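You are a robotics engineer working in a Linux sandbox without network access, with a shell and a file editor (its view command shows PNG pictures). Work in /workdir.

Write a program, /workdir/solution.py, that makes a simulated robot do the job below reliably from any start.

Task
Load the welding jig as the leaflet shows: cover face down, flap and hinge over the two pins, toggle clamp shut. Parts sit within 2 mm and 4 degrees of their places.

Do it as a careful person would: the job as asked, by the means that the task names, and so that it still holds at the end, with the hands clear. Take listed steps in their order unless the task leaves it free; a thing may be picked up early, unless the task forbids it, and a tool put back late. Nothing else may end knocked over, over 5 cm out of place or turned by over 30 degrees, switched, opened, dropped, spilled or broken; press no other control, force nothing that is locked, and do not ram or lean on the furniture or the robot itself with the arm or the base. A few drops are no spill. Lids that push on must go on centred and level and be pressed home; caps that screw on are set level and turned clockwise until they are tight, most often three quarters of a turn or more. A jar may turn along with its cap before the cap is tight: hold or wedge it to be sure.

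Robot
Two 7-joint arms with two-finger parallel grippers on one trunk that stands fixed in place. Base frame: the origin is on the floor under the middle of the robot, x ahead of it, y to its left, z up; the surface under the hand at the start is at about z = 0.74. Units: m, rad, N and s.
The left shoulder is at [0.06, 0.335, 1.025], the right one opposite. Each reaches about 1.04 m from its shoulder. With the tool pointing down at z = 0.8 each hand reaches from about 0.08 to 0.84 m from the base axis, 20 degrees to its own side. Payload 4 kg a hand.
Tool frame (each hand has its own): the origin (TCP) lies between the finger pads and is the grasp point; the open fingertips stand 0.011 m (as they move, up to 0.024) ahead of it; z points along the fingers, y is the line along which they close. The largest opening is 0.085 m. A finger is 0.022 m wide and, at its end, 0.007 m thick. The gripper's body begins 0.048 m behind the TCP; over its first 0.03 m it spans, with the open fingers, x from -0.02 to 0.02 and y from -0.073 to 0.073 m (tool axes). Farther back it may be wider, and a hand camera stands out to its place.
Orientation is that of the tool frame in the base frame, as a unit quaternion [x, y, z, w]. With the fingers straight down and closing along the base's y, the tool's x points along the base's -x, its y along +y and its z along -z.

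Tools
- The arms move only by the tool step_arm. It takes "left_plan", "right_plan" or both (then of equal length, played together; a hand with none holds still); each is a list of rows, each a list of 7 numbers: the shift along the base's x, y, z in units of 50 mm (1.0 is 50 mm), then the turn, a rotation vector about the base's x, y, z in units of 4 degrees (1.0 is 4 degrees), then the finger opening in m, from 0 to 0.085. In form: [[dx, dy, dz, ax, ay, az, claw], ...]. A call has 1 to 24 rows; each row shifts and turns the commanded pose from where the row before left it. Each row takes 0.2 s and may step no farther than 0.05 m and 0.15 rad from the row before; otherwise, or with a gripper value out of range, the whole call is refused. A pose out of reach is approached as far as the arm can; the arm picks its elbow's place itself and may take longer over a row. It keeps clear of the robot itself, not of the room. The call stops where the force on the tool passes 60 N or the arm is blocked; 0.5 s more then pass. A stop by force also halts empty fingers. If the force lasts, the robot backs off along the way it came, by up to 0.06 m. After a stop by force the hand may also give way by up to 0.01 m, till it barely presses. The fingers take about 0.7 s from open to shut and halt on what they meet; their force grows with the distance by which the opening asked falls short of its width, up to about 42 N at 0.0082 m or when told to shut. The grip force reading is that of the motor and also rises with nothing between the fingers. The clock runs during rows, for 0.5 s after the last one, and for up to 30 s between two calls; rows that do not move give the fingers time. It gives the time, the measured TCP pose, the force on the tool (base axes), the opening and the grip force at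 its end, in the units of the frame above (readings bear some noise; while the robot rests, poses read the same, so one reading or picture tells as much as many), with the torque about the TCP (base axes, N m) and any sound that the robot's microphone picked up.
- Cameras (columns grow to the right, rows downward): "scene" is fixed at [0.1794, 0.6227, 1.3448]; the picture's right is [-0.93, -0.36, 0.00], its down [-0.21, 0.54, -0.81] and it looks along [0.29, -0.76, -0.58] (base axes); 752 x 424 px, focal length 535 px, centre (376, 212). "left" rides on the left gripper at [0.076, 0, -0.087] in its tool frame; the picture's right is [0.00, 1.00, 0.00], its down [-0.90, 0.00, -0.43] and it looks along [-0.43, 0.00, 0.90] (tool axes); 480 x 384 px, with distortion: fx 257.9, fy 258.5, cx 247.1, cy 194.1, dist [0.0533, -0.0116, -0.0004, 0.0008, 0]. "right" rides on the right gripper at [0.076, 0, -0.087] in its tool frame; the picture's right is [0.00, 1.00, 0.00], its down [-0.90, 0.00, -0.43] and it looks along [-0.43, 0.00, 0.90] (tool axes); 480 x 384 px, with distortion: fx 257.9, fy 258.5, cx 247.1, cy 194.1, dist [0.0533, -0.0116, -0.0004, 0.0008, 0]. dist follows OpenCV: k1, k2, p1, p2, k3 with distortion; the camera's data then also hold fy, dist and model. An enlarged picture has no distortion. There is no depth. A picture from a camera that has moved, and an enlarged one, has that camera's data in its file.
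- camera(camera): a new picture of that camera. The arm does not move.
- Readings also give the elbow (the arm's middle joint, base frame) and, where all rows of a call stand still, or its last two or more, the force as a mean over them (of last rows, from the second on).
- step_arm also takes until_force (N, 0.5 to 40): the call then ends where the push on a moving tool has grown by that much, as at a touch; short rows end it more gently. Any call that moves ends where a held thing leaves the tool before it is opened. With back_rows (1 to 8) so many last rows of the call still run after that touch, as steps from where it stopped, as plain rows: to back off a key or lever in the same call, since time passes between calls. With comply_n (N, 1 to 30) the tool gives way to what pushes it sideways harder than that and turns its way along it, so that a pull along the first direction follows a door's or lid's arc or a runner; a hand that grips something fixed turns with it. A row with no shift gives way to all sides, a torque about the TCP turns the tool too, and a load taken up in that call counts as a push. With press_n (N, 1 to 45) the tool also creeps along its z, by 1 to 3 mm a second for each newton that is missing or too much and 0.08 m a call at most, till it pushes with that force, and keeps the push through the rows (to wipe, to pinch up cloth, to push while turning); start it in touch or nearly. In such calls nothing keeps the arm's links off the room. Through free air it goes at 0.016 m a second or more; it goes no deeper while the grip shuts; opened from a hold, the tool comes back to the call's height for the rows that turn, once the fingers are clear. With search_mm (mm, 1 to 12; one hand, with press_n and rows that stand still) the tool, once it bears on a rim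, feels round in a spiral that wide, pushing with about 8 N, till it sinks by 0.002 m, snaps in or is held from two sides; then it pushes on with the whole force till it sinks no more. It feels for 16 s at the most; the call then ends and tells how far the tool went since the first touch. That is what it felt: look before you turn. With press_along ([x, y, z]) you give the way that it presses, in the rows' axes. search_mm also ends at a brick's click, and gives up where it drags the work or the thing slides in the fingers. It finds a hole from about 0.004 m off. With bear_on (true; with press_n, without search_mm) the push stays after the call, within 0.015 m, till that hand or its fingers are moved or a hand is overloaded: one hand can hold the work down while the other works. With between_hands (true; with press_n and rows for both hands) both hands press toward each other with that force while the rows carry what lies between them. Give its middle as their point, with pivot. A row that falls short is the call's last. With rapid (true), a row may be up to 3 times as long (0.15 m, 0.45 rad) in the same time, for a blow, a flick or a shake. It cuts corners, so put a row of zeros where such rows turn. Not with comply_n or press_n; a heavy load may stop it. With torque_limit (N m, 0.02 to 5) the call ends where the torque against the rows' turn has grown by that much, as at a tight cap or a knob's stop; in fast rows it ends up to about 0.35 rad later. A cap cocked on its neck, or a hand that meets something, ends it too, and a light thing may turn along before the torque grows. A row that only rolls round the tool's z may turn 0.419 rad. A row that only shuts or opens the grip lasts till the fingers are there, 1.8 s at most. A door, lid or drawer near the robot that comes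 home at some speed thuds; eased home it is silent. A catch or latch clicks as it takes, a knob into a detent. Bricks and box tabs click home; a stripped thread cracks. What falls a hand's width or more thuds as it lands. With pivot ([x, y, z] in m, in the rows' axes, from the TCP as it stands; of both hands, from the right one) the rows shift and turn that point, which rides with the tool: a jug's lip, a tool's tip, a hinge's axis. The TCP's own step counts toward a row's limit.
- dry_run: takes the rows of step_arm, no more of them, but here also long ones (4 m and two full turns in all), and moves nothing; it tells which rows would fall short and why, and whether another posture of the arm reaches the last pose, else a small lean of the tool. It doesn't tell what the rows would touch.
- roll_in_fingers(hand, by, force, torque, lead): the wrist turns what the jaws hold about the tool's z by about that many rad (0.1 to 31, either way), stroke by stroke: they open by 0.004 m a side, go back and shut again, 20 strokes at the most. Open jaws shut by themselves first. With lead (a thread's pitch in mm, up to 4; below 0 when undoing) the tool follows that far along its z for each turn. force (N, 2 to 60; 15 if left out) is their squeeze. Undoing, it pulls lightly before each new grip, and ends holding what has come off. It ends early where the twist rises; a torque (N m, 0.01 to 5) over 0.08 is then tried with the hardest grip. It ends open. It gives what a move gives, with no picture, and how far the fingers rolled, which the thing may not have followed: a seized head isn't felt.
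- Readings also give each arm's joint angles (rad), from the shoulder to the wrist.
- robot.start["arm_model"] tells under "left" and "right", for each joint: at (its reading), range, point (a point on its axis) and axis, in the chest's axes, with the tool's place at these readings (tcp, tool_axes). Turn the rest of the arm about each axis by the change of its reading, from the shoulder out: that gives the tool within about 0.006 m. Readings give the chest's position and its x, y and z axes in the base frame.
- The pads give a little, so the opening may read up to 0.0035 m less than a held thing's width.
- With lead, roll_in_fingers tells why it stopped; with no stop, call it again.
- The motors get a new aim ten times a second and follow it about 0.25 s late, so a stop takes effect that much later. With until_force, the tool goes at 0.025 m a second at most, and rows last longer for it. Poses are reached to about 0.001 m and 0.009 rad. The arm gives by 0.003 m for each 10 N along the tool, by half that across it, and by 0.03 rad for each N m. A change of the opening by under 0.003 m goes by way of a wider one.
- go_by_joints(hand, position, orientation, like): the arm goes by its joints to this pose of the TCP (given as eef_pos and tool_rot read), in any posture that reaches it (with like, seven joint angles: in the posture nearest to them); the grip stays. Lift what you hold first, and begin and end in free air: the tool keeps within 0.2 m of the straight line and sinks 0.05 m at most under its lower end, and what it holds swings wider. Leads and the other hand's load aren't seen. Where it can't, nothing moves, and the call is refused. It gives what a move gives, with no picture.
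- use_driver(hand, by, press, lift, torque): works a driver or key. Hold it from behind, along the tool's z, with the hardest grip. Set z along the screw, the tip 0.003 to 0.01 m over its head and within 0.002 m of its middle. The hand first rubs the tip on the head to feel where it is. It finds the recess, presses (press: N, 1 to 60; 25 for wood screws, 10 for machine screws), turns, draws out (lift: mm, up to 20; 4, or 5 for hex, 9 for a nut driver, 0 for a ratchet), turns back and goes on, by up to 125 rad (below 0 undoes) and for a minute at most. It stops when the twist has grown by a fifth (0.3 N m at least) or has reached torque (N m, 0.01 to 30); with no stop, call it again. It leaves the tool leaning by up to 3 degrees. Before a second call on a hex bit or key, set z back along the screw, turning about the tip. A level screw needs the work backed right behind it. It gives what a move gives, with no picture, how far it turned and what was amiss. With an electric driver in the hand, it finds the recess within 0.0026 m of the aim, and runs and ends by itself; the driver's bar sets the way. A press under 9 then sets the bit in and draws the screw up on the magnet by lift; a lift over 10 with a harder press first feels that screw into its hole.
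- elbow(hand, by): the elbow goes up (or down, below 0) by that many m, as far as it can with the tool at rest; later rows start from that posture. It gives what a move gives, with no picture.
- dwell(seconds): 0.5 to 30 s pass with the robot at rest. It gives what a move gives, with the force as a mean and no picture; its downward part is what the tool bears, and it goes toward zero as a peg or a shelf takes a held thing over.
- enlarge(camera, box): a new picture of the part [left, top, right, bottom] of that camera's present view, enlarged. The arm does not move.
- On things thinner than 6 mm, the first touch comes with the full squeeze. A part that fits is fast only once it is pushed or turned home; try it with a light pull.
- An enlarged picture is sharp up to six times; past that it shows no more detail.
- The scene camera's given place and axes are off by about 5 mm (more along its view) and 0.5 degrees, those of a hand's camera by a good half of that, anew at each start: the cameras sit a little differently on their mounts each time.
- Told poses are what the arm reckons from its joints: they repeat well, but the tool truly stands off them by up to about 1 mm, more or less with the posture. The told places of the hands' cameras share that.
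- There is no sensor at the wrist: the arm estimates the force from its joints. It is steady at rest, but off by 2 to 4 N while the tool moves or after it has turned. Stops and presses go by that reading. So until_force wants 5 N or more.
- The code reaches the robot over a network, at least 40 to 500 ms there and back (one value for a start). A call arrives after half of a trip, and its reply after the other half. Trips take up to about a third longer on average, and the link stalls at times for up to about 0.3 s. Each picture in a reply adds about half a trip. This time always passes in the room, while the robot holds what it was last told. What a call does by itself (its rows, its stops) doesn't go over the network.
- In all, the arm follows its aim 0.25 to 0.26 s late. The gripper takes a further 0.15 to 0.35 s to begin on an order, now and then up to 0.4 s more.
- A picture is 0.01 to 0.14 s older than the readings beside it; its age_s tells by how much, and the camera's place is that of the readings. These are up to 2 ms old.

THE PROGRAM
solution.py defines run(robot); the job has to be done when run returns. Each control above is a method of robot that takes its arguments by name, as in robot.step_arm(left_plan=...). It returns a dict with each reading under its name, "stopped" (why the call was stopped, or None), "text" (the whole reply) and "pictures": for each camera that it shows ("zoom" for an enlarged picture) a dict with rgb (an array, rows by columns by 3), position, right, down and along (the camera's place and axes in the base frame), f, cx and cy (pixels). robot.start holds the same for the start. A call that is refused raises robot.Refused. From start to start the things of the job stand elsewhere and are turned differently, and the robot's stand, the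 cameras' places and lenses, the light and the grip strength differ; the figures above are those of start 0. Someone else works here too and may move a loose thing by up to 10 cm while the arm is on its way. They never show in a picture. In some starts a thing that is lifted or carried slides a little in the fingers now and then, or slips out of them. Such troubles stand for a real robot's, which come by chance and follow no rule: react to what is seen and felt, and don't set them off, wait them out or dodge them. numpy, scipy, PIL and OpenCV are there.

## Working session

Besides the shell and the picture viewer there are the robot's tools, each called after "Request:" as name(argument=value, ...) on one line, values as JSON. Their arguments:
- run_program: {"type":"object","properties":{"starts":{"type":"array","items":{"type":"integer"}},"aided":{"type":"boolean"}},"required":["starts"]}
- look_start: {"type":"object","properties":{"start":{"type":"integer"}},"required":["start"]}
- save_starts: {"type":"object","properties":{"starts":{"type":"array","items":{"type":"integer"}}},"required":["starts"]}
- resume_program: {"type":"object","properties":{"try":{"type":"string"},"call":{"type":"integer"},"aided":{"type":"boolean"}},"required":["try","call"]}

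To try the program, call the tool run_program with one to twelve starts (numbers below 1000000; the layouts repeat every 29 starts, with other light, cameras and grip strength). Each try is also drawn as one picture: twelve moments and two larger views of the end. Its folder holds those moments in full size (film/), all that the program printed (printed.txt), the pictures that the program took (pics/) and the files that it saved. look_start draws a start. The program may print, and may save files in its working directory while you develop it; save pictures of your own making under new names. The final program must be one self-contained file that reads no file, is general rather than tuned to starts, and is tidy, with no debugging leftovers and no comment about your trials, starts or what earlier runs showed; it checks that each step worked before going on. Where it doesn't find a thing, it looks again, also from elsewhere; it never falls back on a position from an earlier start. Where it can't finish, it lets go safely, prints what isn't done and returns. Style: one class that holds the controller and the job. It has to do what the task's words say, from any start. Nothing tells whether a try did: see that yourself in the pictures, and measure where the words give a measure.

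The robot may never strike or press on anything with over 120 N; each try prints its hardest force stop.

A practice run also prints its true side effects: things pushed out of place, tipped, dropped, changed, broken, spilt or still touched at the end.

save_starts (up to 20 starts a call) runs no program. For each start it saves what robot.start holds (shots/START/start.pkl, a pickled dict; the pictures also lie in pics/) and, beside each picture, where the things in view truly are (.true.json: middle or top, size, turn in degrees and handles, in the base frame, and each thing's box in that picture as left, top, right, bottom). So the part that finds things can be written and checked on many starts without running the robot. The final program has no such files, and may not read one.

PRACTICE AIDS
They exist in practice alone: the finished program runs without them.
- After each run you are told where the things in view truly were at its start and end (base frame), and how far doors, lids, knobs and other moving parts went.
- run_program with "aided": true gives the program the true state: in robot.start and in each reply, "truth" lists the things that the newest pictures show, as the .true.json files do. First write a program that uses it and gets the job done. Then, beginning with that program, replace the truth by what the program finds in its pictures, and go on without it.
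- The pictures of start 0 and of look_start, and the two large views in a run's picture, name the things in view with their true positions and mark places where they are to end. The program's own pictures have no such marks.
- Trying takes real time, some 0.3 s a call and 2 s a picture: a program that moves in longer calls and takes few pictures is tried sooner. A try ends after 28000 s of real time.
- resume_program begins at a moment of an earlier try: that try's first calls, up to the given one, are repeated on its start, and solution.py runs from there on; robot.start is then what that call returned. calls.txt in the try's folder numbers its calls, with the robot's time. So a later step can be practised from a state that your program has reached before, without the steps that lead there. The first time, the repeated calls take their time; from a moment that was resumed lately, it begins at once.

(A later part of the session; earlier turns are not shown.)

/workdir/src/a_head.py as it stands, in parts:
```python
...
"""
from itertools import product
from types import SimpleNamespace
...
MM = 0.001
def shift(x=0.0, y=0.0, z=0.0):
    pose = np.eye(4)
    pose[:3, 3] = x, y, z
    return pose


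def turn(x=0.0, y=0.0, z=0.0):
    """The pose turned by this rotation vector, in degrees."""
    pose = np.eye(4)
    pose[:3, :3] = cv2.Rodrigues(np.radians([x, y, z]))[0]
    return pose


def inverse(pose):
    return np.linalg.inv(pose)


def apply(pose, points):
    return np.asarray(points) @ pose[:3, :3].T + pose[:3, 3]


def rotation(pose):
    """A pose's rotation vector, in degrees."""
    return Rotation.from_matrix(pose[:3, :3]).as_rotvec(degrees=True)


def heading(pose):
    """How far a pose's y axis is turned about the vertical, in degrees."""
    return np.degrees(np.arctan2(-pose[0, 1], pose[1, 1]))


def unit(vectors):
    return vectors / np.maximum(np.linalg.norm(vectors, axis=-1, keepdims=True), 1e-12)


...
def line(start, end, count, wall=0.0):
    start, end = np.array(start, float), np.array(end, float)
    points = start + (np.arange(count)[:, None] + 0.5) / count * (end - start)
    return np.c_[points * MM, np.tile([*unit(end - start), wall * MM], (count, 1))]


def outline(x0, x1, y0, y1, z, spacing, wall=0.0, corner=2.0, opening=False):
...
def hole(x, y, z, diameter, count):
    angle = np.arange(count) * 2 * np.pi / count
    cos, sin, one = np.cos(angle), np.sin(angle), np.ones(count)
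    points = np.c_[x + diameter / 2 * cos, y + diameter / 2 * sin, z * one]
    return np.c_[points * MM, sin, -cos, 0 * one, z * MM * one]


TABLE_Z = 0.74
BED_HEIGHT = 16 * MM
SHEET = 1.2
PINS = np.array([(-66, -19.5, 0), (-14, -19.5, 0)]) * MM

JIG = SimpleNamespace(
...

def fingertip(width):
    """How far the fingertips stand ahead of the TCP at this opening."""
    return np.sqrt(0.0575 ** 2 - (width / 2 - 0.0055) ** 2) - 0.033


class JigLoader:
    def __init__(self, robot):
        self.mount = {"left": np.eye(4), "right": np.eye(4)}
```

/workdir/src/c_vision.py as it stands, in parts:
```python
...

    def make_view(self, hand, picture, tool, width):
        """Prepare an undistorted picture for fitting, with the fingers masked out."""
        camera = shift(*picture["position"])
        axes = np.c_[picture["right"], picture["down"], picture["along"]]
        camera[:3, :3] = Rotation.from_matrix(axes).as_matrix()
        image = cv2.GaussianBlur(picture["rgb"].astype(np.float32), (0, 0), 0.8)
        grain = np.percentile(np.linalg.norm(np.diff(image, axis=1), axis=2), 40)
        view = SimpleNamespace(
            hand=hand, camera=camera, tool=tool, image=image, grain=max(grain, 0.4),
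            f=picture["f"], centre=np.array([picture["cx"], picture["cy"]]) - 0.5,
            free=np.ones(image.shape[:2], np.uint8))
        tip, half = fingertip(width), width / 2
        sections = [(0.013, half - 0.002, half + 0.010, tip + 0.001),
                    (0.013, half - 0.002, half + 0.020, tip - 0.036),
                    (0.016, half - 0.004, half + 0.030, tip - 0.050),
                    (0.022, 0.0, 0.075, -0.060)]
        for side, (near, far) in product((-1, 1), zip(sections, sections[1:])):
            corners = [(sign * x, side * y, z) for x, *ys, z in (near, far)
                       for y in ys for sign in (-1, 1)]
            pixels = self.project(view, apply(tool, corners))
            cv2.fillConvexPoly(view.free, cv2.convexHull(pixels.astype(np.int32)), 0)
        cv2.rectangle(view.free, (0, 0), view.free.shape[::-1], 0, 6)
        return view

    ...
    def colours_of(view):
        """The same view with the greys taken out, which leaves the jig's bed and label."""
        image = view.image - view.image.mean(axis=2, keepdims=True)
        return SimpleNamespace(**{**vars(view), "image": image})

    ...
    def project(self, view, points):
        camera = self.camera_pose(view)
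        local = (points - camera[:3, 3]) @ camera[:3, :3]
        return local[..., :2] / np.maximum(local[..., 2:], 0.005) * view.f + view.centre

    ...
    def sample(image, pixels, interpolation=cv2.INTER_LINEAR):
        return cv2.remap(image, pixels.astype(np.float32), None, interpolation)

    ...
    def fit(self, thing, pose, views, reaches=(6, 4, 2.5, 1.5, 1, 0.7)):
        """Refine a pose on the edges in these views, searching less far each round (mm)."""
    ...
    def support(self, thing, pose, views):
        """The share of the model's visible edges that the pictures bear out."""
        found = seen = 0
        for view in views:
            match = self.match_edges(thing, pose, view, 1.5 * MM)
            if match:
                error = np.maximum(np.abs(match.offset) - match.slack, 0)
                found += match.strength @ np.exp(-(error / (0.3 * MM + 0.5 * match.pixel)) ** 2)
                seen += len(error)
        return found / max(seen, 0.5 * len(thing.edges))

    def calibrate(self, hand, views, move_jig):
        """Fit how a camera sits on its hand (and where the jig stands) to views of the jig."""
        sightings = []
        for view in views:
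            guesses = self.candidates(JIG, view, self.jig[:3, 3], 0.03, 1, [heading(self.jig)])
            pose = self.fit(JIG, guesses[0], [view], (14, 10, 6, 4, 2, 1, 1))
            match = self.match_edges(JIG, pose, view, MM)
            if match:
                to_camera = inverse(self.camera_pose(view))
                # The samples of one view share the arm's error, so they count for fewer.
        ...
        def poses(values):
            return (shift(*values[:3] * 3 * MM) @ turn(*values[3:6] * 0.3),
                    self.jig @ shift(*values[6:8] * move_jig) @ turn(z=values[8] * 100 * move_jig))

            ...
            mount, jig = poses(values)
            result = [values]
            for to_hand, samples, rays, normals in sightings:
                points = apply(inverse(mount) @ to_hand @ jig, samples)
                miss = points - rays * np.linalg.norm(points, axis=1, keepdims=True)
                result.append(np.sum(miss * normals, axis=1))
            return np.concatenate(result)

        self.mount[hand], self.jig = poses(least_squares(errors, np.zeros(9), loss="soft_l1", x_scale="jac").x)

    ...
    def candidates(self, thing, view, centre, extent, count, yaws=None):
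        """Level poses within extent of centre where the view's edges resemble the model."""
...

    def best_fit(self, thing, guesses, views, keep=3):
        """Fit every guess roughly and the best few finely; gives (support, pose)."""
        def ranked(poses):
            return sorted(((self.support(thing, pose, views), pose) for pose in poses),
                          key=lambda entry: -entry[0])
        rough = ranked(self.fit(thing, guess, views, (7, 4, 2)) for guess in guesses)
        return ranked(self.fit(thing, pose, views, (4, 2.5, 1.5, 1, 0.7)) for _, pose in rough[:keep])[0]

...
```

```bash
cd /workdir && mkdir -p old && cp -r src old/src1 && python - <<'E'
s=open('src/a_head.py').read()
i=s.index('TABLE_Z = 0.74')
s=s[:i]+'''def fingertip(width):
    """How far the fingertips stand ahead of the TCP at this opening."""
    return np.sqrt(0.0575 ** 2 - (width / 2 - 0.0055) ** 2) - 0.033


def tool_pose(position, yaw, tilt=0.0):
    """Fingers down, the camera on the -x side at yaw 0; a tilt swings the camera upward."""
    return shift(*position) @ turn(z=yaw) @ turn(y=180 + tilt)


def tips_at(position, yaw, tilt=0.0, width=0.0):
    return tool_pose(position, yaw, tilt) @ shift(z=-fingertip(width))


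def on_lever(angle, out, above=0.0):
    """A point in the jig's frame, given from the clamp's pivot in axes turned by angle."""
    return apply(shift(-0.04, -0.088, 0.028) @ turn(x=angle), (0, out, above))


SIDE = {"left": 1, "right": -1}
WIDE_OPEN = 0.085
TABLE_Z = 0.74
BED_HEIGHT = 16 * MM
SHEET = 1.2

# Heights over the bed: the TCP passes over the open clamp, a load over the stops and pins.
TRAVEL_HEIGHT = 0.16
CARRY_HEIGHT = 0.025

# The clamp arm's angle when open, and the handle's angle to the arm.
CLAMP_OPEN = 95
HANDLE = 22.8

# Balls (centre, radius) around the open clamp; the last, large one stands for the leaflet.
OBSTACLES = np.array(
    [(*on_lever(-90, out), 0.018) for out in (0, 0.02)]
    + [(*on_lever(CLAMP_OPEN, out), 0.009) for out in np.linspace(0.02, 0.064, 5)]
    + [(*on_lever(CLAMP_OPEN + HANDLE, out), 0.01) for out in np.linspace(0.03, 0.082, 6)]
    + [(*on_lever(CLAMP_OPEN, 0.059, -0.012), 0.011), (1.82, 0, -1.11, 2)])

# Shares of a model's edges that make a sighting worth a closer look, and certain.
LIKELY = 0.5
CERTAIN = 0.7

JIG = SimpleNamespace(
    name="jig", radius=0.17, grid=2.5 * MM,
    edges=np.vstack([outline(-111, 111, -53, 53, 0, 5, wall=5),
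                     outline(60.8, 103.2, -122.2, -69.8, -5, 5)]))

# A part has turns at which it looks alike, its seats in the jig's frame, its grasps as tool
# poses in its own frame, its width between the fingers and the opening to come and go with.
COVER = SimpleNamespace(
    name="cover", hand="left", radius=0.125, grid=1.5 * MM, lookalikes=(0, 180),
    edges=np.vstack([outline(-109.4, 109.4, -51.9, 51.9, 8, 12, wall=8, corner=12),
                     outline(-79, -1, -34, 34, SHEET, 4, wall=SHEET, opening=True),
                     hole(-94.5, -27, SHEET, 10, 12)]
                    + [outline(x - 10, x + 10, y - 1.5, y + 1.5, SHEET, 20, wall=SHEET,
                               corner=1.4, opening=True)
                       for x in (25.3, 53.4, 81.5) for y in np.linspace(-34.2, 34.2, 10)]),
    seats=[shift()], width=SHEET * MM, opening=0.014,
    grasps=[tips_at((0, 0.0519, 0.002), yaw) for yaw in (0, 180)])
FLAP = SimpleNamespace(
    name="flap", hand="right", radius=0.05, grid=1.5 * MM, lookalikes=(0, 180, 90, 270),
    edges=np.vstack([outline(-37, 37, -33, 33, SHEET, 5, wall=SHEET),
                     hole(-26, -19.5, SHEET, 4.5, 12), hole(26, -19.5, SHEET, 4.5, 12),
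                     hole(20, 12, SHEET, 3.3, 8),
                     line((-11, 26, 17), (11, 26, 17), 8)]),
    seats=[shift(-0.04)], width=SHEET * MM, opening=0.012,
    grasps=[tips_at((0, 0.026, 0.004 + abs(tilt) * 1e-4), yaw, tilt)
            for yaw in (0, 180) for tilt in range(-40, 41, 10)])
HINGE = SimpleNamespace(
    name="hinge", hand="right", radius=0.043, grid=1.5 * MM, lookalikes=(0,),
    edges=np.vstack([outline(-37.5, 37.5, -19, 19, SHEET, 5, wall=SHEET)]
                    + [hole(x, y, SHEET, 4.5, 10) for x in (-26, 0, 26) for y in (-11.5, 11.5)]),
    seats=[shift(-0.04, -0.031, SHEET * MM) @ turn(z=yaw) for yaw in (0, 180)],
    width=0.075, opening=WIDE_OPEN,
    grasps=[turn(z=yaw) @ tips_at((0, 0.004, -0.0008), -90, width=0.075) for yaw in (0, 180)])
PARTS = COVER, FLAP, HINGE

# A free patch of the jig's base plate, where the flap can wait if it lies on the bed.
LAY_BY = [shift(0.035, -0.095, -0.005) @ turn(z=yaw) for yaw in (0, 180, 270)]


class JigLoader:
    """Works with one hand at a time, while the other waits at the side."""

    def __init__(self, robot):
        self.robot = robot
        self.state = robot.start
        self.hand = "right"
        self.claw = WIDE_OPEN
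        self.mount = {hand: np.eye(4) for hand in SIDE}
        self.jigs = {}
        self.last_seen = {}
        self.done = []

    @property
    def jig(self):
        """The jig's pose as the working arm reckons it."""
        return self.jigs[self.hand]

'''
s=s.replace("from itertools import product","from itertools import permutations, product")
open('src/a_head.py','w').write(s)

open('src/b_motion.py','w').write('''    # ---------------------------------------------------------------- moving

    @property
    def tool(self):
        pose = shift(*self.state[self.hand + "_eef_pos"])
        pose[:3, :3] = Rotation.from_quat(self.state[self.hand + "_tool_rot"]).as_matrix()
        return pose

    @property
    def width(self):
        return self.state[self.hand + "_width"]

    def twist(self, pose):
        """How far this tool pose is turned from the middle of the wrist's range, in degrees."""
        return (heading(pose) - SIDE[self.hand] * 145 + 180) % 360 - 180

    def path(self, poses, step):
        """Row-sized steps through these tool poses, turning the way that the wrist can."""
        def coordinates(pose):
            yaw = self.twist(pose) + SIDE[self.hand] * 145
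            return np.r_[pose[:3, 3], yaw, rotation(inverse(tool_pose((0, 0, 0), yaw)) @ pose)]

        path = [poses[0]]
        for start, end in pairwise(map(coordinates, poses)):
            change = end - start
            angle = abs(change[3]) + np.linalg.norm(change[4:])
            count = int(max(np.linalg.norm(change[:3]) / step, angle / 8)) + 1
            path += [tool_pose(point[:3], point[3]) @ turn(*point[4:])
                     for point in np.linspace(start, end, count + 1)[1:]]
        return path

    def rows(self, path):
        return [[*((end - start)[:3, 3] / 0.05).tolist(),
                 *(rotation(end @ inverse(start)) / 4).tolist(), self.claw]
                for start, end in pairwise(path)]

    def move(self, *poses, step=0.04, rest=2, **options):
        """Take the tool through these poses; tells whether nothing stopped it."""
        path = self.path([self.tool, *poses], step)
        rows = self.rows(path + rest * path[-1:])
        for first in range(0, len(rows), 24):
            plan = {self.hand + "_plan": rows[first:first + 24]}
            self.state = self.robot.step_arm(**plan, **options)
            if self.state["stopped"]:
                return False
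        return True

    def creep(self, pose, step=0.003, force=8):
        """Move slowly, stopping at a touch."""
        return self.move(pose, step=step, until_force=force)

    def set_claw(self, opening):
        self.claw = opening
        self.move(rest=5)

    def reaches(self, poses):
        path = self.path([self.tool, *poses], 0.04)
        path = [path[index] for index in np.linspace(0, len(path) - 1, 25).astype(int)]
        reply = self.robot.dry_run(**{self.hand + "_plan": self.rows(path)})
        return not reply.get(self.hand + " hand would fall short")

    def raised(self, pose, height=TRAVEL_HEIGHT):
        """This pose, lifted to at least that height over the bed."""
        return shift(z=max(self.jig[2, 3] + height - pose[2, 3], 0)) @ pose

    @staticmethod
    def waiting_pose(hand):
        return tool_pose((0.38, 0.42 * SIDE[hand], TABLE_Z + 0.31), 90 * SIDE[hand])

    def unwind_arms(self):
        """Bring both hands to the side, in a posture that leaves the wrists room to turn."""
        for hand in SIDE:
            pose = self.waiting_pose(hand)
            self.state = self.robot.go_by_joints(
                hand=hand, position=pose[:3, 3].tolist(),
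                orientation=Rotation.from_matrix(pose[:3, :3]).as_quat().tolist(),
                like=[-0.5, 0.4, -0.7, 1.6, 0.3, 1.3, 1.4])

    def withdraw(self):
        pose = self.waiting_pose(self.hand)
        self.claw = WIDE_OPEN
        self.move(shift(z=pose[2, 3] - self.tool[2, 3]) @ self.tool, pose)

    def use(self, hand):
        """Change to this hand; at its first turn it takes its own measure of the jig."""
        if hand != self.hand:
            self.withdraw()
            jig, self.hand = self.jig, hand
            if hand not in self.jigs:
                self.measure_jig(jig)

    def clearance(self, poses, width, load=()):
        """How near the hand and its load (points in the tool's frame) come to an obstacle."""
        tip, half = fingertip(width), width / 2
        # Boxes in the tool's frame: x from and to, half the extent in y, z from and to.
        boxes = np.array([(-0.011, 0.011, half + 0.008, tip - 0.02, tip),
                          (-0.014, 0.014, half + 0.02, tip - 0.04, tip - 0.02),
                          (-0.02, 0.02, half + 0.033, tip - 0.058, tip - 0.04),
                          (-0.02, 0.02, 0.6 * half + 0.048, tip - 0.075, tip - 0.058),
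                          (-0.02, 0.02, 0.25 * half + 0.063, -0.095, tip - 0.075),
                          (-0.037, 0.037, 0.043, -0.15, -0.075),
                          (-0.06, 0.06, 0.06, -0.3, -0.15),
                          (0.03, 0.1, 0.025, -0.13, -0.07)])
        low = np.c_[boxes[:, 0], -boxes[:, 2], boxes[:, 3]]
        high = boxes[:, [1, 2, 4]]
        centres = np.array([apply(inverse(pose) @ self.jig, OBSTACLES[:, :3])
                            for pose in self.path(poses, 0.012)])[:, :, None]
        gaps = np.concatenate([centres - np.clip(centres, low, high),
                               centres - np.reshape(load, (-1, 3))], axis=2)
        return (np.linalg.norm(gaps, axis=3) - OBSTACLES[:, 3:]).min()

    def route(self, part, grip, start, end):
        """The shortest way to carry a part low around the clamp, or else the way over it."""
        load = apply(grip, part.edges[::2, :3])
        need = min(0.016, *(self.clearance([pose], part.width, load) for pose in (start, end)))
        spots = [apply(self.jig, (x, y, 0))
                 for x in (-0.15, -0.11, 0.03, 0.07) for y in (-0.21, -0.1, -0.02, 0.04)]
        routes = [[start, *(shift(*(spot - pose[:3, 3])[:2]) @ pose
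                            for spot, pose in zip(stops, [start] * early + [end] * count)), end]
                  for count in range(3) for stops in permutations(spots, count)
                  for early in range(count + 1)]
        routes.sort(key=lambda route: sum(distance(a, b) for a, b in pairwise(route)))
        for route in routes:
            if self.clearance(route, part.width, load) > need - MM:
                return route[1:]
        return [self.raised(start), self.raised(end), end]

''')

s=open('src/a_head.py').read()
s=s.replace("from itertools import permutations, product","from itertools import pairwise, permutations, product")
s=s.replace('''def unit(vectors):''','''def distance(pose, other):
    return np.linalg.norm((pose - other)[:3, 3])


def lean(pose):
    """How far a pose's z axis is from the vertical, in degrees."""
    return np.degrees(np.arccos(min(abs(pose[2, 2]), 1)))


def unit(vectors):''')
open('src/a_head.py','w').write(s)

s=open('src/c_vision.py').read()
s=s.replace('''    def make_view(''','''    def picture(self, target, radius):
        """A view from the working hand, enlarged to a ball around the target."""
        lens = self.robot.start["pictures"][self.hand]
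        size = np.array(lens["rgb"].shape[1::-1])
        local = apply(inverse(self.tool @ CAMERA), target)
        half = size / 2 * np.clip(2 * lens["f"] * radius / local[2] / size[1], 0.2, 1)
        centre = local[:2] / local[2] * lens["f"] + (lens["cx"], lens["cy"])
        centre = np.clip(centre, half, size - half)
        box = np.rint([*(centre - half), *(centre + half)]).astype(int).tolist()
        reply = self.robot.enlarge(camera=self.hand, box=box)
        return self.make_view(self.hand, reply["pictures"]["zoom"], self.tool, self.width)

    def look_at(self, target, radius, yaw, tilt, z):
        """Aim the camera at the target with the TCP at height z, and take a view."""
        pose = tool_pose((0, 0, z), yaw * SIDE[self.hand], tilt)
        camera = pose @ CAMERA
        aim = apply(camera, (0, 0, (target[2] - camera[2, 3]) / camera[2, 2]))
        self.claw = WIDE_OPEN
        self.move(shift(*target - aim) @ pose)
        return self.picture(target, radius)

    def make_view(''')
s=s.replace("def calibrate(self, hand, views, move_jig):","def calibrate(self, views):")
s=s.replace("Fit how a camera sits on its hand (and where the jig stands) to views of the jig.","Fit where the jig stands and how the camera sits on the hand to views of the jig.")
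s=s.replace("        for view in views:\n            guesses = self.candidates(JIG","        for view in map(self.colours_of, views):\n            guesses = self.candidates(JIG")
s=s.replace("shift(*values[6:8] * move_jig) @ turn(z=values[8] * 100 * move_jig))","shift(*values[6:8]) @ turn(z=values[8] * 100))")
s=s.replace('''        self.mount[hand], self.jig = poses(least_squares(errors, np.zeros(9), loss="soft_l1", x_scale="jac").x)''','''        solution = least_squares(errors, np.zeros(9), loss="soft_l1", x_scale="jac")
        self.mount[self.hand], self.jigs[self.hand] = poses(solution.x)''')
i=s.index('    def best_fit')
s=s[:i]+'''    def best_fit(self, thing, guesses, views):
        """Fit every guess roughly and the best few finely; gives the best (score, pose)."""
        rough = sorted((self.fit(thing, guess, views, (7, 4, 2)) for guess in guesses),
                       key=lambda pose: -self.support(thing, pose, views))
        fine = [self.fit(thing, pose, views, (4, 2.5, 1.5, 1, 0.7)) for pose in rough[:3]]
        # Each view is judged after a slight fit of its own, which takes out the arm's error.
        scores = [np.mean([self.support(thing, self.fit(thing, pose, [view], (1.5, 1)), [view])
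                           for view in views]) for pose in fine]
        return max(scores), fine[np.argmax(scores)]

    def search(self, part, views, centre, extent):
        """The best supported (score, pose) of a part, level or leaning, around the centre."""
        guesses = [pose @ turn(z=yaw) for view in views
                   for pose in self.candidates(part, view, centre, extent, 4)
                   for yaw in part.lookalikes]
        _, pose = self.best_fit(part, guesses, views)
        level = shift(*pose[:3, 3]) @ turn(z=heading(pose))
        guesses = [pose] + [level @ turn(x, y) for x, y in product((-15, 0, 15), repeat=2)]
        guesses = [pose @ turn(z=yaw) for pose in guesses for yaw in part.lookalikes]
        return self.best_fit(part, guesses, views)

    def tint(self, view, points, weights):
        """A weighted sum of the shares of red, green and blue at points of the jig's frame."""
        colours = self.sample(view.image, self.project(view, apply(self.jig, points)))
        return colours @ weights / (colours.sum(axis=-1) + 20)

'''
open('src/c_vision.py','w').write(s)
s=open('src/a_head.py').read()
s=s.replace('WIDE_OPEN = 0.085\n','CAMERA = shift(0.076, 0, -0.087) @ turn(y=-25.5) @ turn(z=90)\nWIDE_OPEN = 0.085\n')
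open('src/a_head.py','w').write(s)

open('src/d_job.py','w').write('''    # ---------------------------------------------------------------- finding things

    def find_jig(self):
        """Find and measure the jig, and note where the parts seem to lie around it."""
        for x, y in (0.48, 0), (0.45, -0.2), (0.45, 0.15), (0.62, -0.1), (0.33, -0.1):
            centre = np.array([x, y, TABLE_Z + BED_HEIGHT])
            view = self.colours_of(self.look_at(centre, 1, 180, 10, TABLE_Z + 0.31))
            score, pose = self.best_fit(JIG, self.candidates(JIG, view, centre, 0.3, 3), [view])
            if score > 0.6:
                break
        else:
            raise RuntimeError("the jig was not found")
        views = self.measure_jig(shift(*pose[:2, 3], centre[2]) @ turn(z=heading(pose)))
        for part in PARTS:
            _, pose = self.search(part, views, apply(self.jig, (0, 0, -0.006)), 0.3)
            self.last_seen[part.name] = pose[:3, 3]

    def measure_jig(self, rough):
        """Measure the jig by sight and its height by touch; gives the views from high up."""
        self.jigs[self.hand] = rough
        views = []
        for height, yaw in (0.27, 180), (0.27, 90), (0.27, 10), (0.15, 10), (0.15, 90), (0.15, 180):
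            self.move(rough @ tool_pose((-0.02, 0.025 * SIDE[self.hand], height),
                                        yaw * SIDE[self.hand]))
            views.append(self.picture(rough[:3, 3], 1))
        self.calibrate(views)
        self.jig[2, 3] = self.feel_bed(views[:3])
        self.calibrate(views)
        if self.support(JIG, self.jig, map(self.colours_of, views)) < LIKELY:
            raise RuntimeError("the views of the jig do not agree")
        return views[:3]

    def feel_bed(self, views):
        """Touch the barest patch of the bed lightly and give its height."""
        spots = np.array([(0.04, 0.025, 0), (0.08, -0.02, 0), (-0.085, 0.025, 0)])
        patch = np.array(list(product(*2 * [np.linspace(-0.02, 0.02, 5)], [0])))
        copper = [self.tint(view, spots[:, None] + patch, (1, 0, -1)) for view in views]
        touch = self.jig @ tips_at(spots[np.min(copper, axis=(0, 2)).argmax()], 180)
        self.claw = 0.0
        self.move(self.raised(touch), shift(z=0.025) @ touch)
        for depth in 0.002, 0.005, 0.008, 0.011:
            self.creep(shift(z=-depth) @ touch, force=12)
            if self.tool[2, 3] > touch[2, 3] - depth + 0.0008:
                break
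        height = self.tool[2, 3] - fingertip(0)
        self.move(self.raised(touch))
        return height

    def hand_for(self, part, place):
        """The part's usual hand, unless the place is far over on the other side."""
        other = "left" if part.hand == "right" else "right"
        return other if (place[1] - self.jig[1, 3]) * SIDE[other] > 0.1 else part.hand

    def two_views(self, target, radius):
        z = self.jig[2, 3] + max(TRAVEL_HEIGHT, 1.2 * radius)
        angles = [(90, 20), (170, -5)]
        if self.twist(self.tool) * SIDE[self.hand] > -15:
            angles.reverse()
        return [self.look_at(target, radius, yaw, tilt, z) for yaw, tilt in angles]

    def inspect(self, part, place, extent):
        """Look for a part within extent of a place near the jig; gives (score, pose)."""
        self.use(self.hand_for(part, place))
        local = np.clip(apply(inverse(self.jig), place), (-0.2, -0.35, -0.012), (0.12, 0.35, 0.006))
        place = apply(self.jig, local)
        return self.search(part, self.two_views(place, part.radius + extent), place, extent)

    def locate(self, part):
        """The part's pose, sought where it was last seen and then all around the jig."""
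        last = self.last_seen[part.name]
        stations = [apply(self.jig, (x, y, -0.006))
                    for x in (-0.1, 0.06) for y in (-0.3, -0.17, 0, 0.17, 0.3)]
        stations.sort(key=lambda place: (self.hand_for(part, place) != part.hand,
                                         np.linalg.norm(place - last)))
        for place, extent in [(last, 0.025)] + [(place, 0.13) for place in [last] + stations]:
            score, pose = self.inspect(part, place, extent)
            if score > LIKELY and max(extent, distance(pose, shift(*place))) > 0.03:
                score, pose = self.inspect(part, pose[:3, 3], 0.025)
            if score > CERTAIN:
                self.last_seen[part.name] = pose[:3, 3]
                return pose
        raise RuntimeError(f"the {part.name} was not found")

    @staticmethod
    def sits_at(pose, seat):
        error = inverse(seat) @ pose
        return (np.linalg.norm(error[:2, 3]) < 1.7 * MM and abs(error[2, 3]) < 2 * MM
                and np.linalg.norm(rotation(error)) < 2.5)

    def is_seated(self, part, pose):
        return any(self.sits_at(pose, self.jig @ seat) for seat in part.seats)

    def clamp_angle(self, views):
        """The clamp arm's angle, from where its red handle shows."""
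        angles = np.arange(-10, CLAMP_OPEN + 10)
        points = [[on_lever(angle + HANDLE, out, above) for out in np.linspace(0.04, 0.086, 9)
                   for above in (-0.006, 0, 0.006)] for angle in angles]
        redness = [self.tint(view, points, (1, -2, 1)) for view in views]
        return angles[np.mean(redness, axis=(0, 2)).argmax()]

    # ---------------------------------------------------------------- handling parts

    def choose_grasp(self, part, pose, seats):
        """The grasp and the seat that leave the hand the most room, among those in reach."""
        options = []
        for grasp, seat in product(part.grasps, seats):
            take, put = pose @ grasp, self.jig @ seat @ grasp
            way_in = [self.raised(take @ shift(z=-0.1)), take @ shift(z=-0.1), take]
            room = [self.clearance(way_in + [shift(z=0.04) @ take], part.opening),
                    self.clearance([put, self.raised(put)], part.opening)]
            if min(room) > 0 and (take @ CAMERA)[2, 3] > self.jig[2, 3] + 0.05:
                cost = (lean(take) + lean(put)) / 10 + abs(self.twist(take)) / 90
                options.append((cost - np.minimum(room, 0.02).sum() / MM, grasp, seat, way_in + [put]))
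        for _, grasp, seat, poses in sorted(options, key=lambda option: option[0]):
            if self.reaches(poses):
                return grasp, self.jig @ seat
        raise RuntimeError(f"the {part.name} lies where the hand cannot take it")

    def pick(self, part, pose, grasp):
        """Close the fingers on the part, if it still lies at that pose; gives its pose in hand."""
        take = pose @ grasp
        self.claw = part.opening
        self.move(self.raised(take @ shift(z=-0.1)), take @ shift(z=-0.1))
        self.creep(take @ shift(z=-0.03), step=0.005, force=12)
        view = self.picture(pose[:3, 3], part.radius + 0.015)
        score, seen = self.best_fit(part, [pose], [view])
        if score < 0.6 or distance(seen, pose) > 0.005:
            return None
        self.creep(take)
        if distance(self.tool, take) > 0.008:
            return None
        grip = inverse(self.tool) @ pose
        self.set_claw(max(part.width - 0.015, 0.0))
        return grip if abs(self.width - part.width) < 0.005 else None

    def sense_grip(self, part, grip):
        """The part's pose in the tool's frame as the camera sees it, or None if it is gone."""
        held = self.tool @ grip
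        self.last_seen[part.name] = held[:3, 3]
        if abs(self.width - part.width) > 0.005:
            return None
        view = self.picture(held[:3, 3], part.radius + 0.01)
        pads = self.tool @ shift(z=fingertip(part.width) - 0.004)
        guesses = [pads @ shift(x) @ turn(y=tilt) @ inverse(pads) @ held
                   for x in (0, -0.006, 0.006) for tilt in (0, -12, 12)]
        score, pose = self.best_fit(part, guesses, [view])
        return inverse(self.tool) @ pose if score > 0.6 and distance(pose, held) < 0.018 else None

    def carry(self, part, grip, seat):
        """Lift the part and take it over its seat; gives its pose in hand, or None if lost."""
        lowest = apply(self.tool @ grip, part.edges[:, :3])[:, 2].min()
        rise = max(self.jig[2, 3] + CARRY_HEIGHT - lowest, 0.02)
        self.move(shift(z=rise) @ self.tool, step=0.01)
        for _ in range(3):
            grip = self.sense_grip(part, grip)
            if grip is None:
                return None
            hover = self.raised(seat, CARRY_HEIGHT) @ inverse(grip)
            if self.move(*self.route(part, grip, self.tool, hover), step=0.02):
                return self.sense_grip(part, grip)
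        return None

    def lower(self, part, grip, seat):
        """Line the held part up just over the pins and stops, and lower it into its seat."""
        for x, y in (0, 0), (0, 0), (0, 1), (0, -1), (1, 0), (-1, 0):
            aim = seat @ shift(x * MM, y * MM)
            above = self.raised(aim, 0.014)
            for _ in range(4):
                self.move(above @ inverse(grip), step=0.005)
                grip = self.sense_grip(part, grip)
                if grip is None:
                    return
                error = inverse(above) @ self.tool @ grip
                if np.linalg.norm(error[:2, 3]) < 0.4 * MM and np.linalg.norm(rotation(error)) < 1:
                    break
            self.creep(shift(z=-0.5 * MM) @ aim @ inverse(grip), step=0.002)
            grip = self.sense_grip(part, grip)
            if grip is None or self.sits_at(self.tool @ grip, seat):
                return
            self.move(shift(z=0.014) @ self.tool, step=0.005)

    def let_go(self, opening):
        """Open the fingers and back straight out."""
        self.set_claw(opening)
        back = self.tool @ shift(z=-0.1)
        self.move(self.tool @ shift(z=-0.02), step=0.007, rest=0)
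        self.move(back, self.raised(back), rest=0)

    def transfer(self, part, pose, seats):
        """One try at moving a part to one of these seats."""
        grasp, seat = self.choose_grasp(part, pose, seats)
        grip = self.pick(part, pose, grasp)
        if grip is not None:
            grip = self.carry(part, grip, seat)
        if grip is not None:
            self.lower(part, grip, seat)
        self.let_go(part.opening)

    # ---------------------------------------------------------------- the job

    def clear_bed(self):
        """Lay the flap aside if it lies where the cover has to go."""
        for _ in range(TRIES):
            pose = self.locate(FLAP)
            points = apply(inverse(self.jig) @ pose, FLAP.edges[:, :3])
            if not np.all(np.abs(points[:, :2]) < (0.113, 0.055), axis=1).any():
                return
            self.transfer(FLAP, pose, LAY_BY)
        raise RuntimeError("the flap could not be cleared off the bed")

    def load(self, part):
        for _ in range(TRIES):
            pose = self.locate(part)
            if self.is_seated(part, pose):
                self.done.append(part.name)
                return
            self.transfer(part, pose, part.seats)
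        raise RuntimeError(f"the {part.name} could not be seated")

    def check_jig(self):
        """Look the whole jig over and note afresh what is done."""
        self.use("right")
        views = self.two_views(apply(self.jig, (-0.02, -0.02, 0.01)), 0.11)
        self.done = []
        for part in PARTS:
            score, pose = self.best_fit(part, [self.jig @ part.seats[0]], views)
            if score > 0.4 and self.is_seated(part, pose):
                self.done.append(part.name)
        if self.clamp_angle(views) < 5:
            self.done.append("clamp")

    def push_clamp(self):
        """Sweep the handle over with the shut fingertips until the toggle snaps home."""
        arc = [self.jig @ tips_at(on_lever(angle + HANDLE, 0.072, 0.008) - (0, 0.011, 0), -90)
               for angle in np.linspace(CLAMP_OPEN, 0, 20)]
        behind = self.jig @ shift(y=-0.015) @ inverse(self.jig) @ arc[0]
        self.claw = 0.0
        self.move(self.raised(behind, 0.18))
        self.creep(behind, step=0.005, force=12)
        self.move(*arc, until_force=35)
        self.move(self.raised(self.tool), step=0.02)

    def work(self):
        self.unwind_arms()
        self.find_jig()
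        self.clear_bed()
        for part in PARTS:
            self.load(part)
        self.check_jig()
        for _ in range(3):
            self.push_clamp()
            self.check_jig()
            if "clamp" in self.done:
                break

    def run(self):
        try:
            self.work()
        except (RuntimeError, self.robot.Refused) as trouble:
            print("Stopped:", trouble)
        self.withdraw()
        missing = [name for name in ("cover", "flap", "hinge", "clamp") if name not in self.done]
        print("Not done: " + ", ".join(missing) if missing else "The jig is loaded and clamped.")


def run(robot):
    JigLoader(robot).run()
''')
s=open('src/a_head.py').read()
s=s.replace('SHEET = 1.2\n','SHEET = 1.2\nTRIES = 7\n')
open('src/a_head.py','w').write(s)
E
cat > dev.py <<'E'


# ---- development logging
import pickle as _pk, time as _tm, traceback as _tb
np.set_printoptions(precision=1, suppress=True, linewidth=200)
_LOG = []
def _f(L, v):
    if isinstance(v, np.ndarray) and v.shape == (4, 4):
        J = L.jigs.get(L.hand)
        if v[2, 3] > 0.5 and J is not None: v = inverse(J) @ v; tag = 'J'
        else: tag = ''
        if v[2, 2] < 0: v = v @ turn(y=180); tag += 'v'
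        return f"{tag}<{v[:3,3]*1000} h{heading(v):.1f} {rotation(turn(z=-heading(v)) @ v)[:2]}>"
    if isinstance(v, np.ndarray): return str(v * 1000) if v.size < 5 else 'arr'
    if isinstance(v, SimpleNamespace): return getattr(v, 'name', None) or f"v{getattr(v, 'n', '?')}"
    if isinstance(v, (list, tuple)): return '(' + ', '.join(_f(L, x) for x in v) + ')' if len(v) < 7 else f'[{len(v)}]'
    if isinstance(v, (float, np.floating)): return f'{v:.4g}'
    return str(v)
def _wrap(name, args=True, pre=False):
    fn = getattr(JigLoader, name)
    def w(L, *a, **k):
        if pre: _LOG.append(f"{L.state['time']:.0f} == {name} {' '.join(_f(L, x) for x in a[:2])}")
        r = fn(L, *a, **k)
        s = f"{L.state['time']:.0f} {name} {' '.join(_f(L, x) for x in (a[-2:] if name == 'move' else a if args else a[:1]))} -> "
        if name == 'make_view':
            r.n = L.nv = getattr(L, 'nv', 0) + 1
            _pk.dump((a, L.mount, L.jigs), open(f'view{r.n:03d}.pkl', 'wb')); _LOG.append(f'   view {r.n}'); return r
        s += _f(L, r)
        if name == 'move':
            if a: s += f" err {(L.tool - a[-1])[:3,3]*1000} {rotation(L.tool @ inverse(a[-1]))}"
            s += f" F{L.state[L.hand + '_wrist_force']} w{L.width} {L.state.get('heard') or ''} {'STOP ' + L.state['stopped'] if L.state['stopped'] else ''} {'UNREACH' if 'out of reach' in L.state['text'] else ''}"
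            s = '    ' + s
        if name == 'calibrate': s += f" jig {L.jig[:3,3]*1000} {heading(L.jig):.2f} mount {L.mount[L.hand][:3,3]*1000} {rotation(L.mount[L.hand])}"
        if not pre: _LOG.append(s)
        return r
    setattr(JigLoader, name, w)
for _n in 'move make_view calibrate feel_bed inspect choose_grasp pick route clamp_angle is_seated'.split(): _wrap(_n)
for _n in 'best_fit sense_grip reaches'.split(): _wrap(_n, False)
for _n in 'locate transfer lower check_jig push_clamp'.split(): _wrap(_n, pre=True)
def run(robot):
    L = JigLoader(robot); t0 = _tm.process_time()
    try: L.run()
    except Exception: print(_tb.format_exc()[-600:])
    finally:
        open('log.txt', 'w').write('\n'.join(_LOG) + '\n')
        c = lambda k: sum(k in l for l in _LOG)
        print(f"t{L.state['time']:.0f} cpu{_tm.process_time()-t0:.0f} transfers {[c('== transfer '+p.name) for p in PARTS]} inspects {c(' inspect ')} stops {c('STOP')} unreach {c('UNREACH')}")
E
cat > build.sh <<'E'
#!/bin/sh
cd /workdir; cat src/*.py > solution.py; [ "$1" = final ] || cat dev.py >> solution.py; python -c "import solution"
E
chmod +x build.sh; ./build.sh; python -c "
from solution import *
print(CAMERA.round(2)*10); import pickle; s=pickle.load(open('shots/0/start.pkl','rb')); print(s['pictures']['left'].keys())"
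```

```text
[[ 0.  -9.  -4.3  0.8]
 [10.   0.   0.   0. ]
 [ 0.  -4.3  9.  -0.9]
 [ 0.   0.   0.  10. ]]
dict_keys(['position', 'right', 'down', 'along', 'f', 'cx', 'cy', 'fy', 'dist', 'model', 'age_s', 'rgb'])
```

Request:
run_program(starts=[4])

```text
start 4: the program ran to its end; ended at 269 s after 145 calls; force stops 0; side effects: none; picture: runs/013_start4/film.png
truly, at the start (base frame, m): pressed cover middle [0.481, 0.215, 0.764], turned 90.0 degrees; tabbed flap middle [0.343, -0.186, 0.748], turned 1.0 degrees; flat hinge middle [0.531, -0.165, 0.759], turned -90.0 degrees; toggle clamp middle [0.441, -0.065, 0.829], turned to 95.0 degrees (shut 0.0, open 95.0); water tube middle [0.563, -0.365, 0.783], turned -90.0 degrees; copper shank middle [0.639, -0.365, 0.783], turned -90.0 degrees; electrode cap middle [0.551, -0.455, 0.752], turned -90.0 degrees; leaflet middle [0.788, 0.105, 0.873], turned -94.0 degrees
truly, at the end (base frame, m): pressed cover middle [0.482, 0.238, 0.764], turned 90.0 degrees; tabbed flap middle [0.343, -0.186, 0.748], turned 1.0 degrees; flat hinge middle [0.531, -0.165, 0.759], turned -90.0 degrees; water tube middle [0.563, -0.365, 0.783], turned -90.0 degrees; electrode cap middle [0.551, -0.455, 0.752], turned -90.0 degrees; copper shank middle [0.639, -0.365, 0.783], turned -90.0 degrees; red work t-shirt middle [0.48, 0.709, 0.784], its own corners (two of the hem, then the upper outer ends) [[0.469, 0.779, 0.741], [0.473, 0.568, 0.749], [0.419, 0.656, 0.741], [0.43, 0.694, 0.741]], the middle of its top edge [0.408, 0.639, 0.741], 13% lying open; toggle clamp middle [0.441, -0.065, 0.829], turned to 95.0 degrees (shut 0.0, open 95.0)
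truly, parts that move: toggle clamp turns from 0 (shut) to 95 (open) degrees: 95 at the start, 95 to 95 on the way, 95 at the end
Stopped: the cover could not be seated
Not done: cover, flap, hinge, clamp
t269 cpu23 transfers [7, 0, 0] inspects 8 stops 0 unreach 0
```

```bash
cd /workdir && grep -v '^   view' runs/013_start4/log.txt | head -85 | cut -c1-220
```

```text
    10 move v<[ 529.2    0.  1050. ] h-180.0 [ 0. 10.]> -> True err [0.1 0.5 0. ] [-0.   0.1 -0. ] F[-3.6, -8.5, 2.5] w0.0851   
10 best_fit jig -> (0.9552, <[482.3  37.8 757.3] h-0.4 [-0.2  0.3]>)
    12 move Jv<[-20. -25. 270.] h-180.0 [ 0. -0.]> -> True err [ 0.1 -0.6  0.5] [ 0.1 -0.  -0.1] F[-3.2, -7.8, 3.4] w0.0851   
    15 move Jv<[-20. -25. 270.] h-90.0 [ 0. -0.]> -> True err [-0.   0.5 -0.3] [ 0.2 -0.2  0.2] F[-2.0, -6.7, 3.6] w0.0851   
    19 move Jv<[-20. -25. 270.] h-10.0 [-0. -0.]> -> True err [-0.1  0.4  0.6] [ 0.1 -0.1 -0.2] F[-1.6, -1.1, 1.2] w0.0851   
    21 move Jv<[-20. -25. 150.] h-10.0 [-0. -0.]> -> True err [-0.3 -0.  -1.2] [-0.1 -0.1  0.2] F[-0.2, -1.9, 0.7] w0.0851   
    24 move Jv<[-20. -25. 150.] h-90.0 [ 0. -0.]> -> True err [0.1 0.4 0.3] [ 0.   0.2 -0. ] F[-2.1, -6.4, 2.4] w0.0851   
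    27 move Jv<[-20. -25. 150.] h-180.0 [ 0. -0.]> -> True err [0.2 0.2 0. ] [-0.1  0.1 -0.1] F[-2.1, -7.9, 4.3] w0.0851   
27 calibrate (v2, v3, v4, v5, v6, v7) -> None jig [481.6  40.7 756. ] -0.33 mount [-0.6  1.4  2.1] [ 0.2 -0.4 -0.2]
    30 move Jv<[ 80. -20. 160.] h180.0 [ 0. -0.]> Jv<[ 80.  -20.   49.2] h180.0 [ 0. -0.]> -> True err [0.4 0.  0.7] [-0. -0. -0.] F[-3.2, -9.3, 3.8] w0.0   
    33 move Jv<[ 80.  -20.   22.2] h180.0 [ 0. -0.]> -> True err [ 0.3 -0.5  1. ] [ 0.   0.1 -0. ] F[0.0, -0.5, 3.8] w0.0   
    35 move Jv<[ 80. -20. 160.] h180.0 [ 0. -0.]> -> True err [-0.4  0.5 -1. ] [ 0.2 -0.2 -0. ] F[0.2, 0.8, 0.2] w0.0   
35 feel_bed (v2, v3, v4) -> 0.755
35 calibrate (v2, v3, v4, v5, v6, v7) -> None jig [481.6  40.7 755. ] -0.33 mount [-0.6  1.   3.1] [ 0.2 -0.4 -0.2]
35 best_fit cover -> (0.6087, J<[ -0.2 175.8   3.5] h-0.1 [ 0.6 -0.1]>)
35 best_fit cover -> (0.6085, J<[ -0.2 175.8   3.5] h-0.1 [ 0.6 -0.1]>)
35 best_fit flap -> (0.8809, J<[-137.7 -226.   -15.1] h90.5 [ 0.2 -0.7]>)
35 best_fit flap -> (0.8805, J<[-137.7 -226.   -15.1] h90.5 [ 0.2 -0.7]>)
35 best_fit hinge -> (0.9465, J<[  49.8 -204.4    0.9] h-0.0 [-0.6  0.1]>)
35 best_fit hinge -> (0.9465, J<[  49.8 -204.4    0.9] h-0.0 [-0.6  0.1]>)
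35 == locate flap
    49 move Jv<[ -73.6 -214.3  160. ] h-169.7 [-0. -5.]> -> True err [-0.4  0.3 -0.9] [-0.2 -0.1  0.1] F[1.3, 0.0, 0.6] w0.0851   
    53 move Jv<[-137.6 -240.8  160. ] h-89.7 [-0. 20.]> -> True err [ 0.5 -0.5  1.2] [-0.  -0.1  0.1] F[0.9, 3.8, -0.5] w0.0851   
53 best_fit flap -> (0.9002, J<[-136.1 -226.4  -15.5] h90.8 [-0.1  0.1]>)
53 best_fit flap -> (0.8999, J<[-136.1 -226.4  -15.5] h90.8 [-0.1  0.1]>)
53 inspect flap [ 342.5 -184.5  739.9] 0.025 -> (0.8999, J<[-136.1 -226.4  -15.5] h90.8 [-0.1  0.1]>)
53 == locate cover
    57 move Jv<[-137.2 -241.3  295. ] h-89.6 [ 0.1 20. ]> Jv<[ -98.9 -461.3  295. ] h-89.7 [ 0. -0.]> -> True err [-1.1 -0.2 -0.8] [ 0.1  0.2 -0. ] F[1.1, 3.3, -1.4] w0.0851   
    61 move Jv<[-20.  25. 270.] h180.0 [-0. -0.]> -> True err [-0.2  0.2 -0.1] [0.1 0.2 0.1] F[-3.3, 3.8, 5.1] w0.0851   
    64 move Jv<[-20.  25. 270.] h90.0 [-0. -0.]> -> True err [ 0.1  0.2 -0.2] [-0.2  0.   0. ] F[-2.7, 3.2, 2.0] w0.0851   
    68 move Jv<[-20.  25. 270.] h10.0 [-0. -0.]> -> True err [-0.   0.1 -0.1] [-0.1 -0.  -0. ] F[-0.1, 0.6, 0.9] w0.0851   
    69 move Jv<[-20.  25. 150.] h10.0 [-0. -0.]> -> True err [-0.   0.3 -0.5] [-0.   0.1  0.1] F[0.3, 1.1, 1.6] w0.0851   
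    72 move Jv<[-20.  25. 150.] h90.0 [-0. -0.]> -> True err [-0.2  0.1  0. ] [ 0.4  0.1 -0.1] F[-1.8, 1.9, 4.0] w0.0851   
    76 move Jv<[-20.  25. 150.] h180.0 [-0. -0.]> -> True err [ 0.1 -0.2 -0.1] [-0.1 -0.1 -0. ] F[-3.5, 4.5, 4.1] w0.0851   
76 calibrate (v10, v11, v12, v13, v14, v15) -> None jig [481.1  41.1 755. ] 0.09 mount [ 3.4 -0.4 -8. ] [ 0.  0. -0.]
    79 move Jv<[ 80. -20. 160.] h180.0 [-0. -0.]> Jv<[ 80.  -20.   49.2] h180.0 [-0. -0.]> -> True err [-0.7  0.4 -0.3] [0.1 0.  0. ] F[-4.1, 2.6, 3.3] w0.0   
    81 move Jv<[ 80.  -20.   22.2] h180.0 [-0. -0.]> -> True err [0.8 0.7 2.6] [ 0. -0.  0.] F[-0.5, 1.2, 5.0] w0.0   
    83 move Jv<[ 80. -20. 160.] h180.0 [-0. -0.]> -> True err [-1.  -0.6 -2.5] [ 0. -0.  0.] F[1.9, 0.7, 0.5] w0.0   
83 feel_bed (v10, v11, v12) -> 0.7556
83 calibrate (v10, v11, v12, v13, v14, v15) -> None jig [481.1  41.1 755.6] 0.10 mount [ 3.4 -0.2 -8.5] [ 0.  0. -0.]
    85 move Jv<[ 68.7 163.4 180. ] h169.9 [ 0. -5.]> -> True err [ 0.8  0.2 -0.1] [-0.1 -0.   0. ] F[1.0, 0.7, 0.5] w0.0849   
    89 move Jv<[  1.6 189.6 180. ] h89.9 [-0. 20.]> -> True err [-0.4 -0.4  0. ] [ 0.  -0.2  0.3] F[2.1, -1.5, -2.6] w0.0849   
89 best_fit cover -> (0.8855, J<[ -0.2 175.    3.8] h-0.1 [-0.3 -0.8]>)
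89 best_fit cover -> (0.8857, J<[ -0.2 175.    3.8] h-0.1 [-0.3 -0.8]>)
89 inspect cover [482.4 216.5 758.4] 0.025 -> (0.8857, J<[ -0.2 175.    3.8] h-0.1 [-0.3 -0.8]>)
89 is_seated cover J<[ -0.2 175.    3.8] h-0.1 [-0.3 -0.8]> -> False
89 == transfer cover J<[ -0.2 175.    3.8] h-0.1 [-0.3 -0.8]>
89 reaches (Jv<[ -2.  227.5 160. ] h179.9 [0.3 0.8]>, Jv<[ -2.  227.5 129.8] h179.9 [0.3 0.8]>, Jv<[ -0.5 227.1  29.8] h179.9 [0.3 0.8]>, Jv<[ 0.  51.9 26.2] h180.0 [-0. -0.]>) -> True
89 choose_grasp cover J<[ -0.2 175.    3.8] h-0.1 [-0.3 -0.8]> (<[0. 0. 0.] h-0.0 [0. 0.]>) -> (v<[ 0.  51.9 26.2] h180.0 [ 0. -0.]>, J<[0. 0. 0.] h-0.0 [0. 0.]>)
    94 move Jv<[ -2.  227.5 160. ] h179.9 [0.3 0.8]> Jv<[ -2.  227.5 129.8] h179.9 [0.3 0.8]> -> True err [-0.4 -0.3  0.4] [-0.2 -0.1 -0. ] F[-0.1, 2.9, 0.8] w0.0136   
    98 move Jv<[ -1.  227.2  59.8] h179.9 [0.3 0.8]> -> True err [ 0.9 -0.7 -0.2] [ 0.1  0.2 -0. ] F[1.5, -3.3, 0.3] w0.0136   
98 best_fit cover -> (0.8978, J<[ -0.5 174.9   3.8] h0.2 [-0.9 -0.7]>)
    101 move Jv<[ -0.5 227.1  29.8] h179.9 [0.3 0.8]> -> True err [0.4 0.6 0.3] [-0.2  0.  -0. ] F[-0.5, 2.9, -1.5] w0.0136   
    104 move  -> True F[-0.4, 2.7, -2.0] w0.0012   
104 pick cover J<[ -0.2 175.    3.8] h-0.1 [-0.3 -0.8]> v<[ 0.  51.9 26.2] h180.0 [ 0. -0.]> -> v<[-0.4 52.4 26.7] h180.0 [-0.2 -0. ]>
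    105 move Jv<[ -0.1 227.7  51.6] h179.9 [0.5 0.9]> -> True err [-0.2 -0.4 -0.5] [0.1 0.1 0. ] F[-0.9, 2.6, -4.6] w0.0016   
105 best_fit cover -> (0.5566, J<[  6.7 177.5  31. ] h0.4 [  4.3 -11.9]>)
105 sense_grip cover -> None
    107 move  -> True F[-0.9, 2.8, -3.2] w0.014   
    108 move Jv<[ -0.7 227.4  71. ] h179.9 [0.3 0.8]> -> True err [0.5 0.4 0.3] [-0.  -0.1  0. ] F[-2.1, 1.0, -2.4] w0.014   
    109 move Jv<[ -1.8 227.9 151. ] h179.9 [0.3 0.8]> Jv<[ -1.8 227.9 160. ] h179.9 [0.3 0.8]> -> True err [-0.6  0.3 -0.2] [-0.  -0.1  0. ] F[-1.1, 1.3, -1.1] w0.014   
109 == locate cover
    111 move Jv<[ 64.9 163.1 180. ] h169.9 [ 0. -5.]> -> True err [ 0.3 -0.5 -0.1] [ 0.  -0.1 -0.2] F[0.3, 1.0, -1.2] w0.0851   
    115 move Jv<[ -0.4 189.2 180. ] h89.9 [-0. 20.]> -> True err [-0.3 -0.  -0.1] [ 0.  -0.   0.3] F[0.0, -0.7, -0.2] w0.0851   
115 best_fit cover -> (0.8971, J<[ -0.1 177.8   3.8] h-0.2 [-0.2 -0.7]>)
115 best_fit cover -> (0.8971, J<[ -0.1 177.8   3.8] h-0.2 [-0.2 -0.7]>)
115 inspect cover [480.4 215.8 780.3] 0.025 -> (0.8971, J<[ -0.1 177.8   3.8] h-0.2 [-0.2 -0.7]>)
115 is_seated cover J<[ -0.1 177.8   3.8] h-0.2 [-0.2 -0.7]> -> False
115 == transfer cover J<[ -0.1 177.8   3.8] h-0.2 [-0.2 -0.7]>
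115 reaches (Jv<[ -1.5 230.1 160. ] h179.8 [0.2 0.7]>, Jv<[ -1.5 230.1 129.8] h179.8 [0.2 0.7]>, Jv<[ -0.2 229.8  29.8] h179.8 [0.2 0.7]>, Jv<[ 0.  51.9 26.2] h180.0 [-0. -0.]>) -> True
115 choose_grasp cover J<[ -0.1 177.8   3.8] h-0.2 [-0.2 -0.7]> (<[0. 0. 0.] h-0.0 [0. 0.]>) -> (v<[ 0.  51.9 26.2] h180.0 [ 0. -0.]>, J<[0. 0. 0.] h-0.0 [0. 0.]>)
    120 move Jv<[ -1.5 230.1 160. ] h179.8 [0.2 0.7]> Jv<[ -1.5 230.1 129.8] h179.8 [0.2 0.7]> -> True err [-0.4 -0.2 -0.1] [-0.2  0.3 -0.3] F[-2.1, 2.4, -1.1] w0.014   
    124 move Jv<[ -0.6 229.9  59.8] h179.8 [0.2 0.7]> -> True err [ 0.3  0.1 -0.1] [ 0.2 -0.2  0.3] F[0.9, 0.2, 0.1] w0.014   
124 best_fit cover -> (0.8925, J<[ -0.5 178.    3.9] h0.0 [-1.  -0.5]>)
    127 move Jv<[ -0.2 229.8  29.8] h179.8 [0.2 0.7]> -> True err [-0.3  0.3 -0.1] [-0.2  0.3 -0.3] F[0.8, 0.0, -0.3] w0.014   
    129 move  -> True F[0.7, 0.3, -1.3] w0.0012   
129 pick cover J<[ -0.1 177.8   3.8] h-0.2 [-0.2 -0.7]> v<[ 0.  51.9 26.2] h180.0 [ 0. -0.]> -> v<[ 0.7 52.1 26.3] h179.7 [-0.2 -0.3]>
    130 move Jv<[ -0.7 230.1  50.9] h179.6 [0.3 0.5]> -> True err [ 0.3 -0.4 -0.2] [-0.  -0.2  0. ] F[0.9, -0.9, -3.4] w0.0016   
130 best_fit cover -> (0.5372, J<[  6.1 180.   30.6] h-0.1 [  3.9 -10.5]>)
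130 sense_grip cover -> None
    133 move  -> True F[1.0, -0.6, -1.0] w0.014   
    134 move Jv<[ -0.5 229.8  70.8] h179.6 [0.3 0.7]> -> True err [-0.3  0.1  0.6] [-0.1 -0.1 -0. ] F[-0.8, -0.9, -1.7] w0.014   
    135 move Jv<[ -1.4 230.3 150.8] h179.6 [0.3 0.7]> Jv<[ -1.4 230.3 160. ] h179.6 [0.3 0.7]> -> True err [ 0.1 -0.   0.1] [-0.1 -0.1 -0. ] F[0.7, -1.1, -0.4] w0.014   
135 == locate cover
    137 move Jv<[ 65.5 165.8 180. ] h169.9 [ 0. -5.]> -> True err [-0.1 -0.1 -0.5] [ 0.5  0.2 -0. ] F[1.9, -1.6, -1.5] w0.0851   
```

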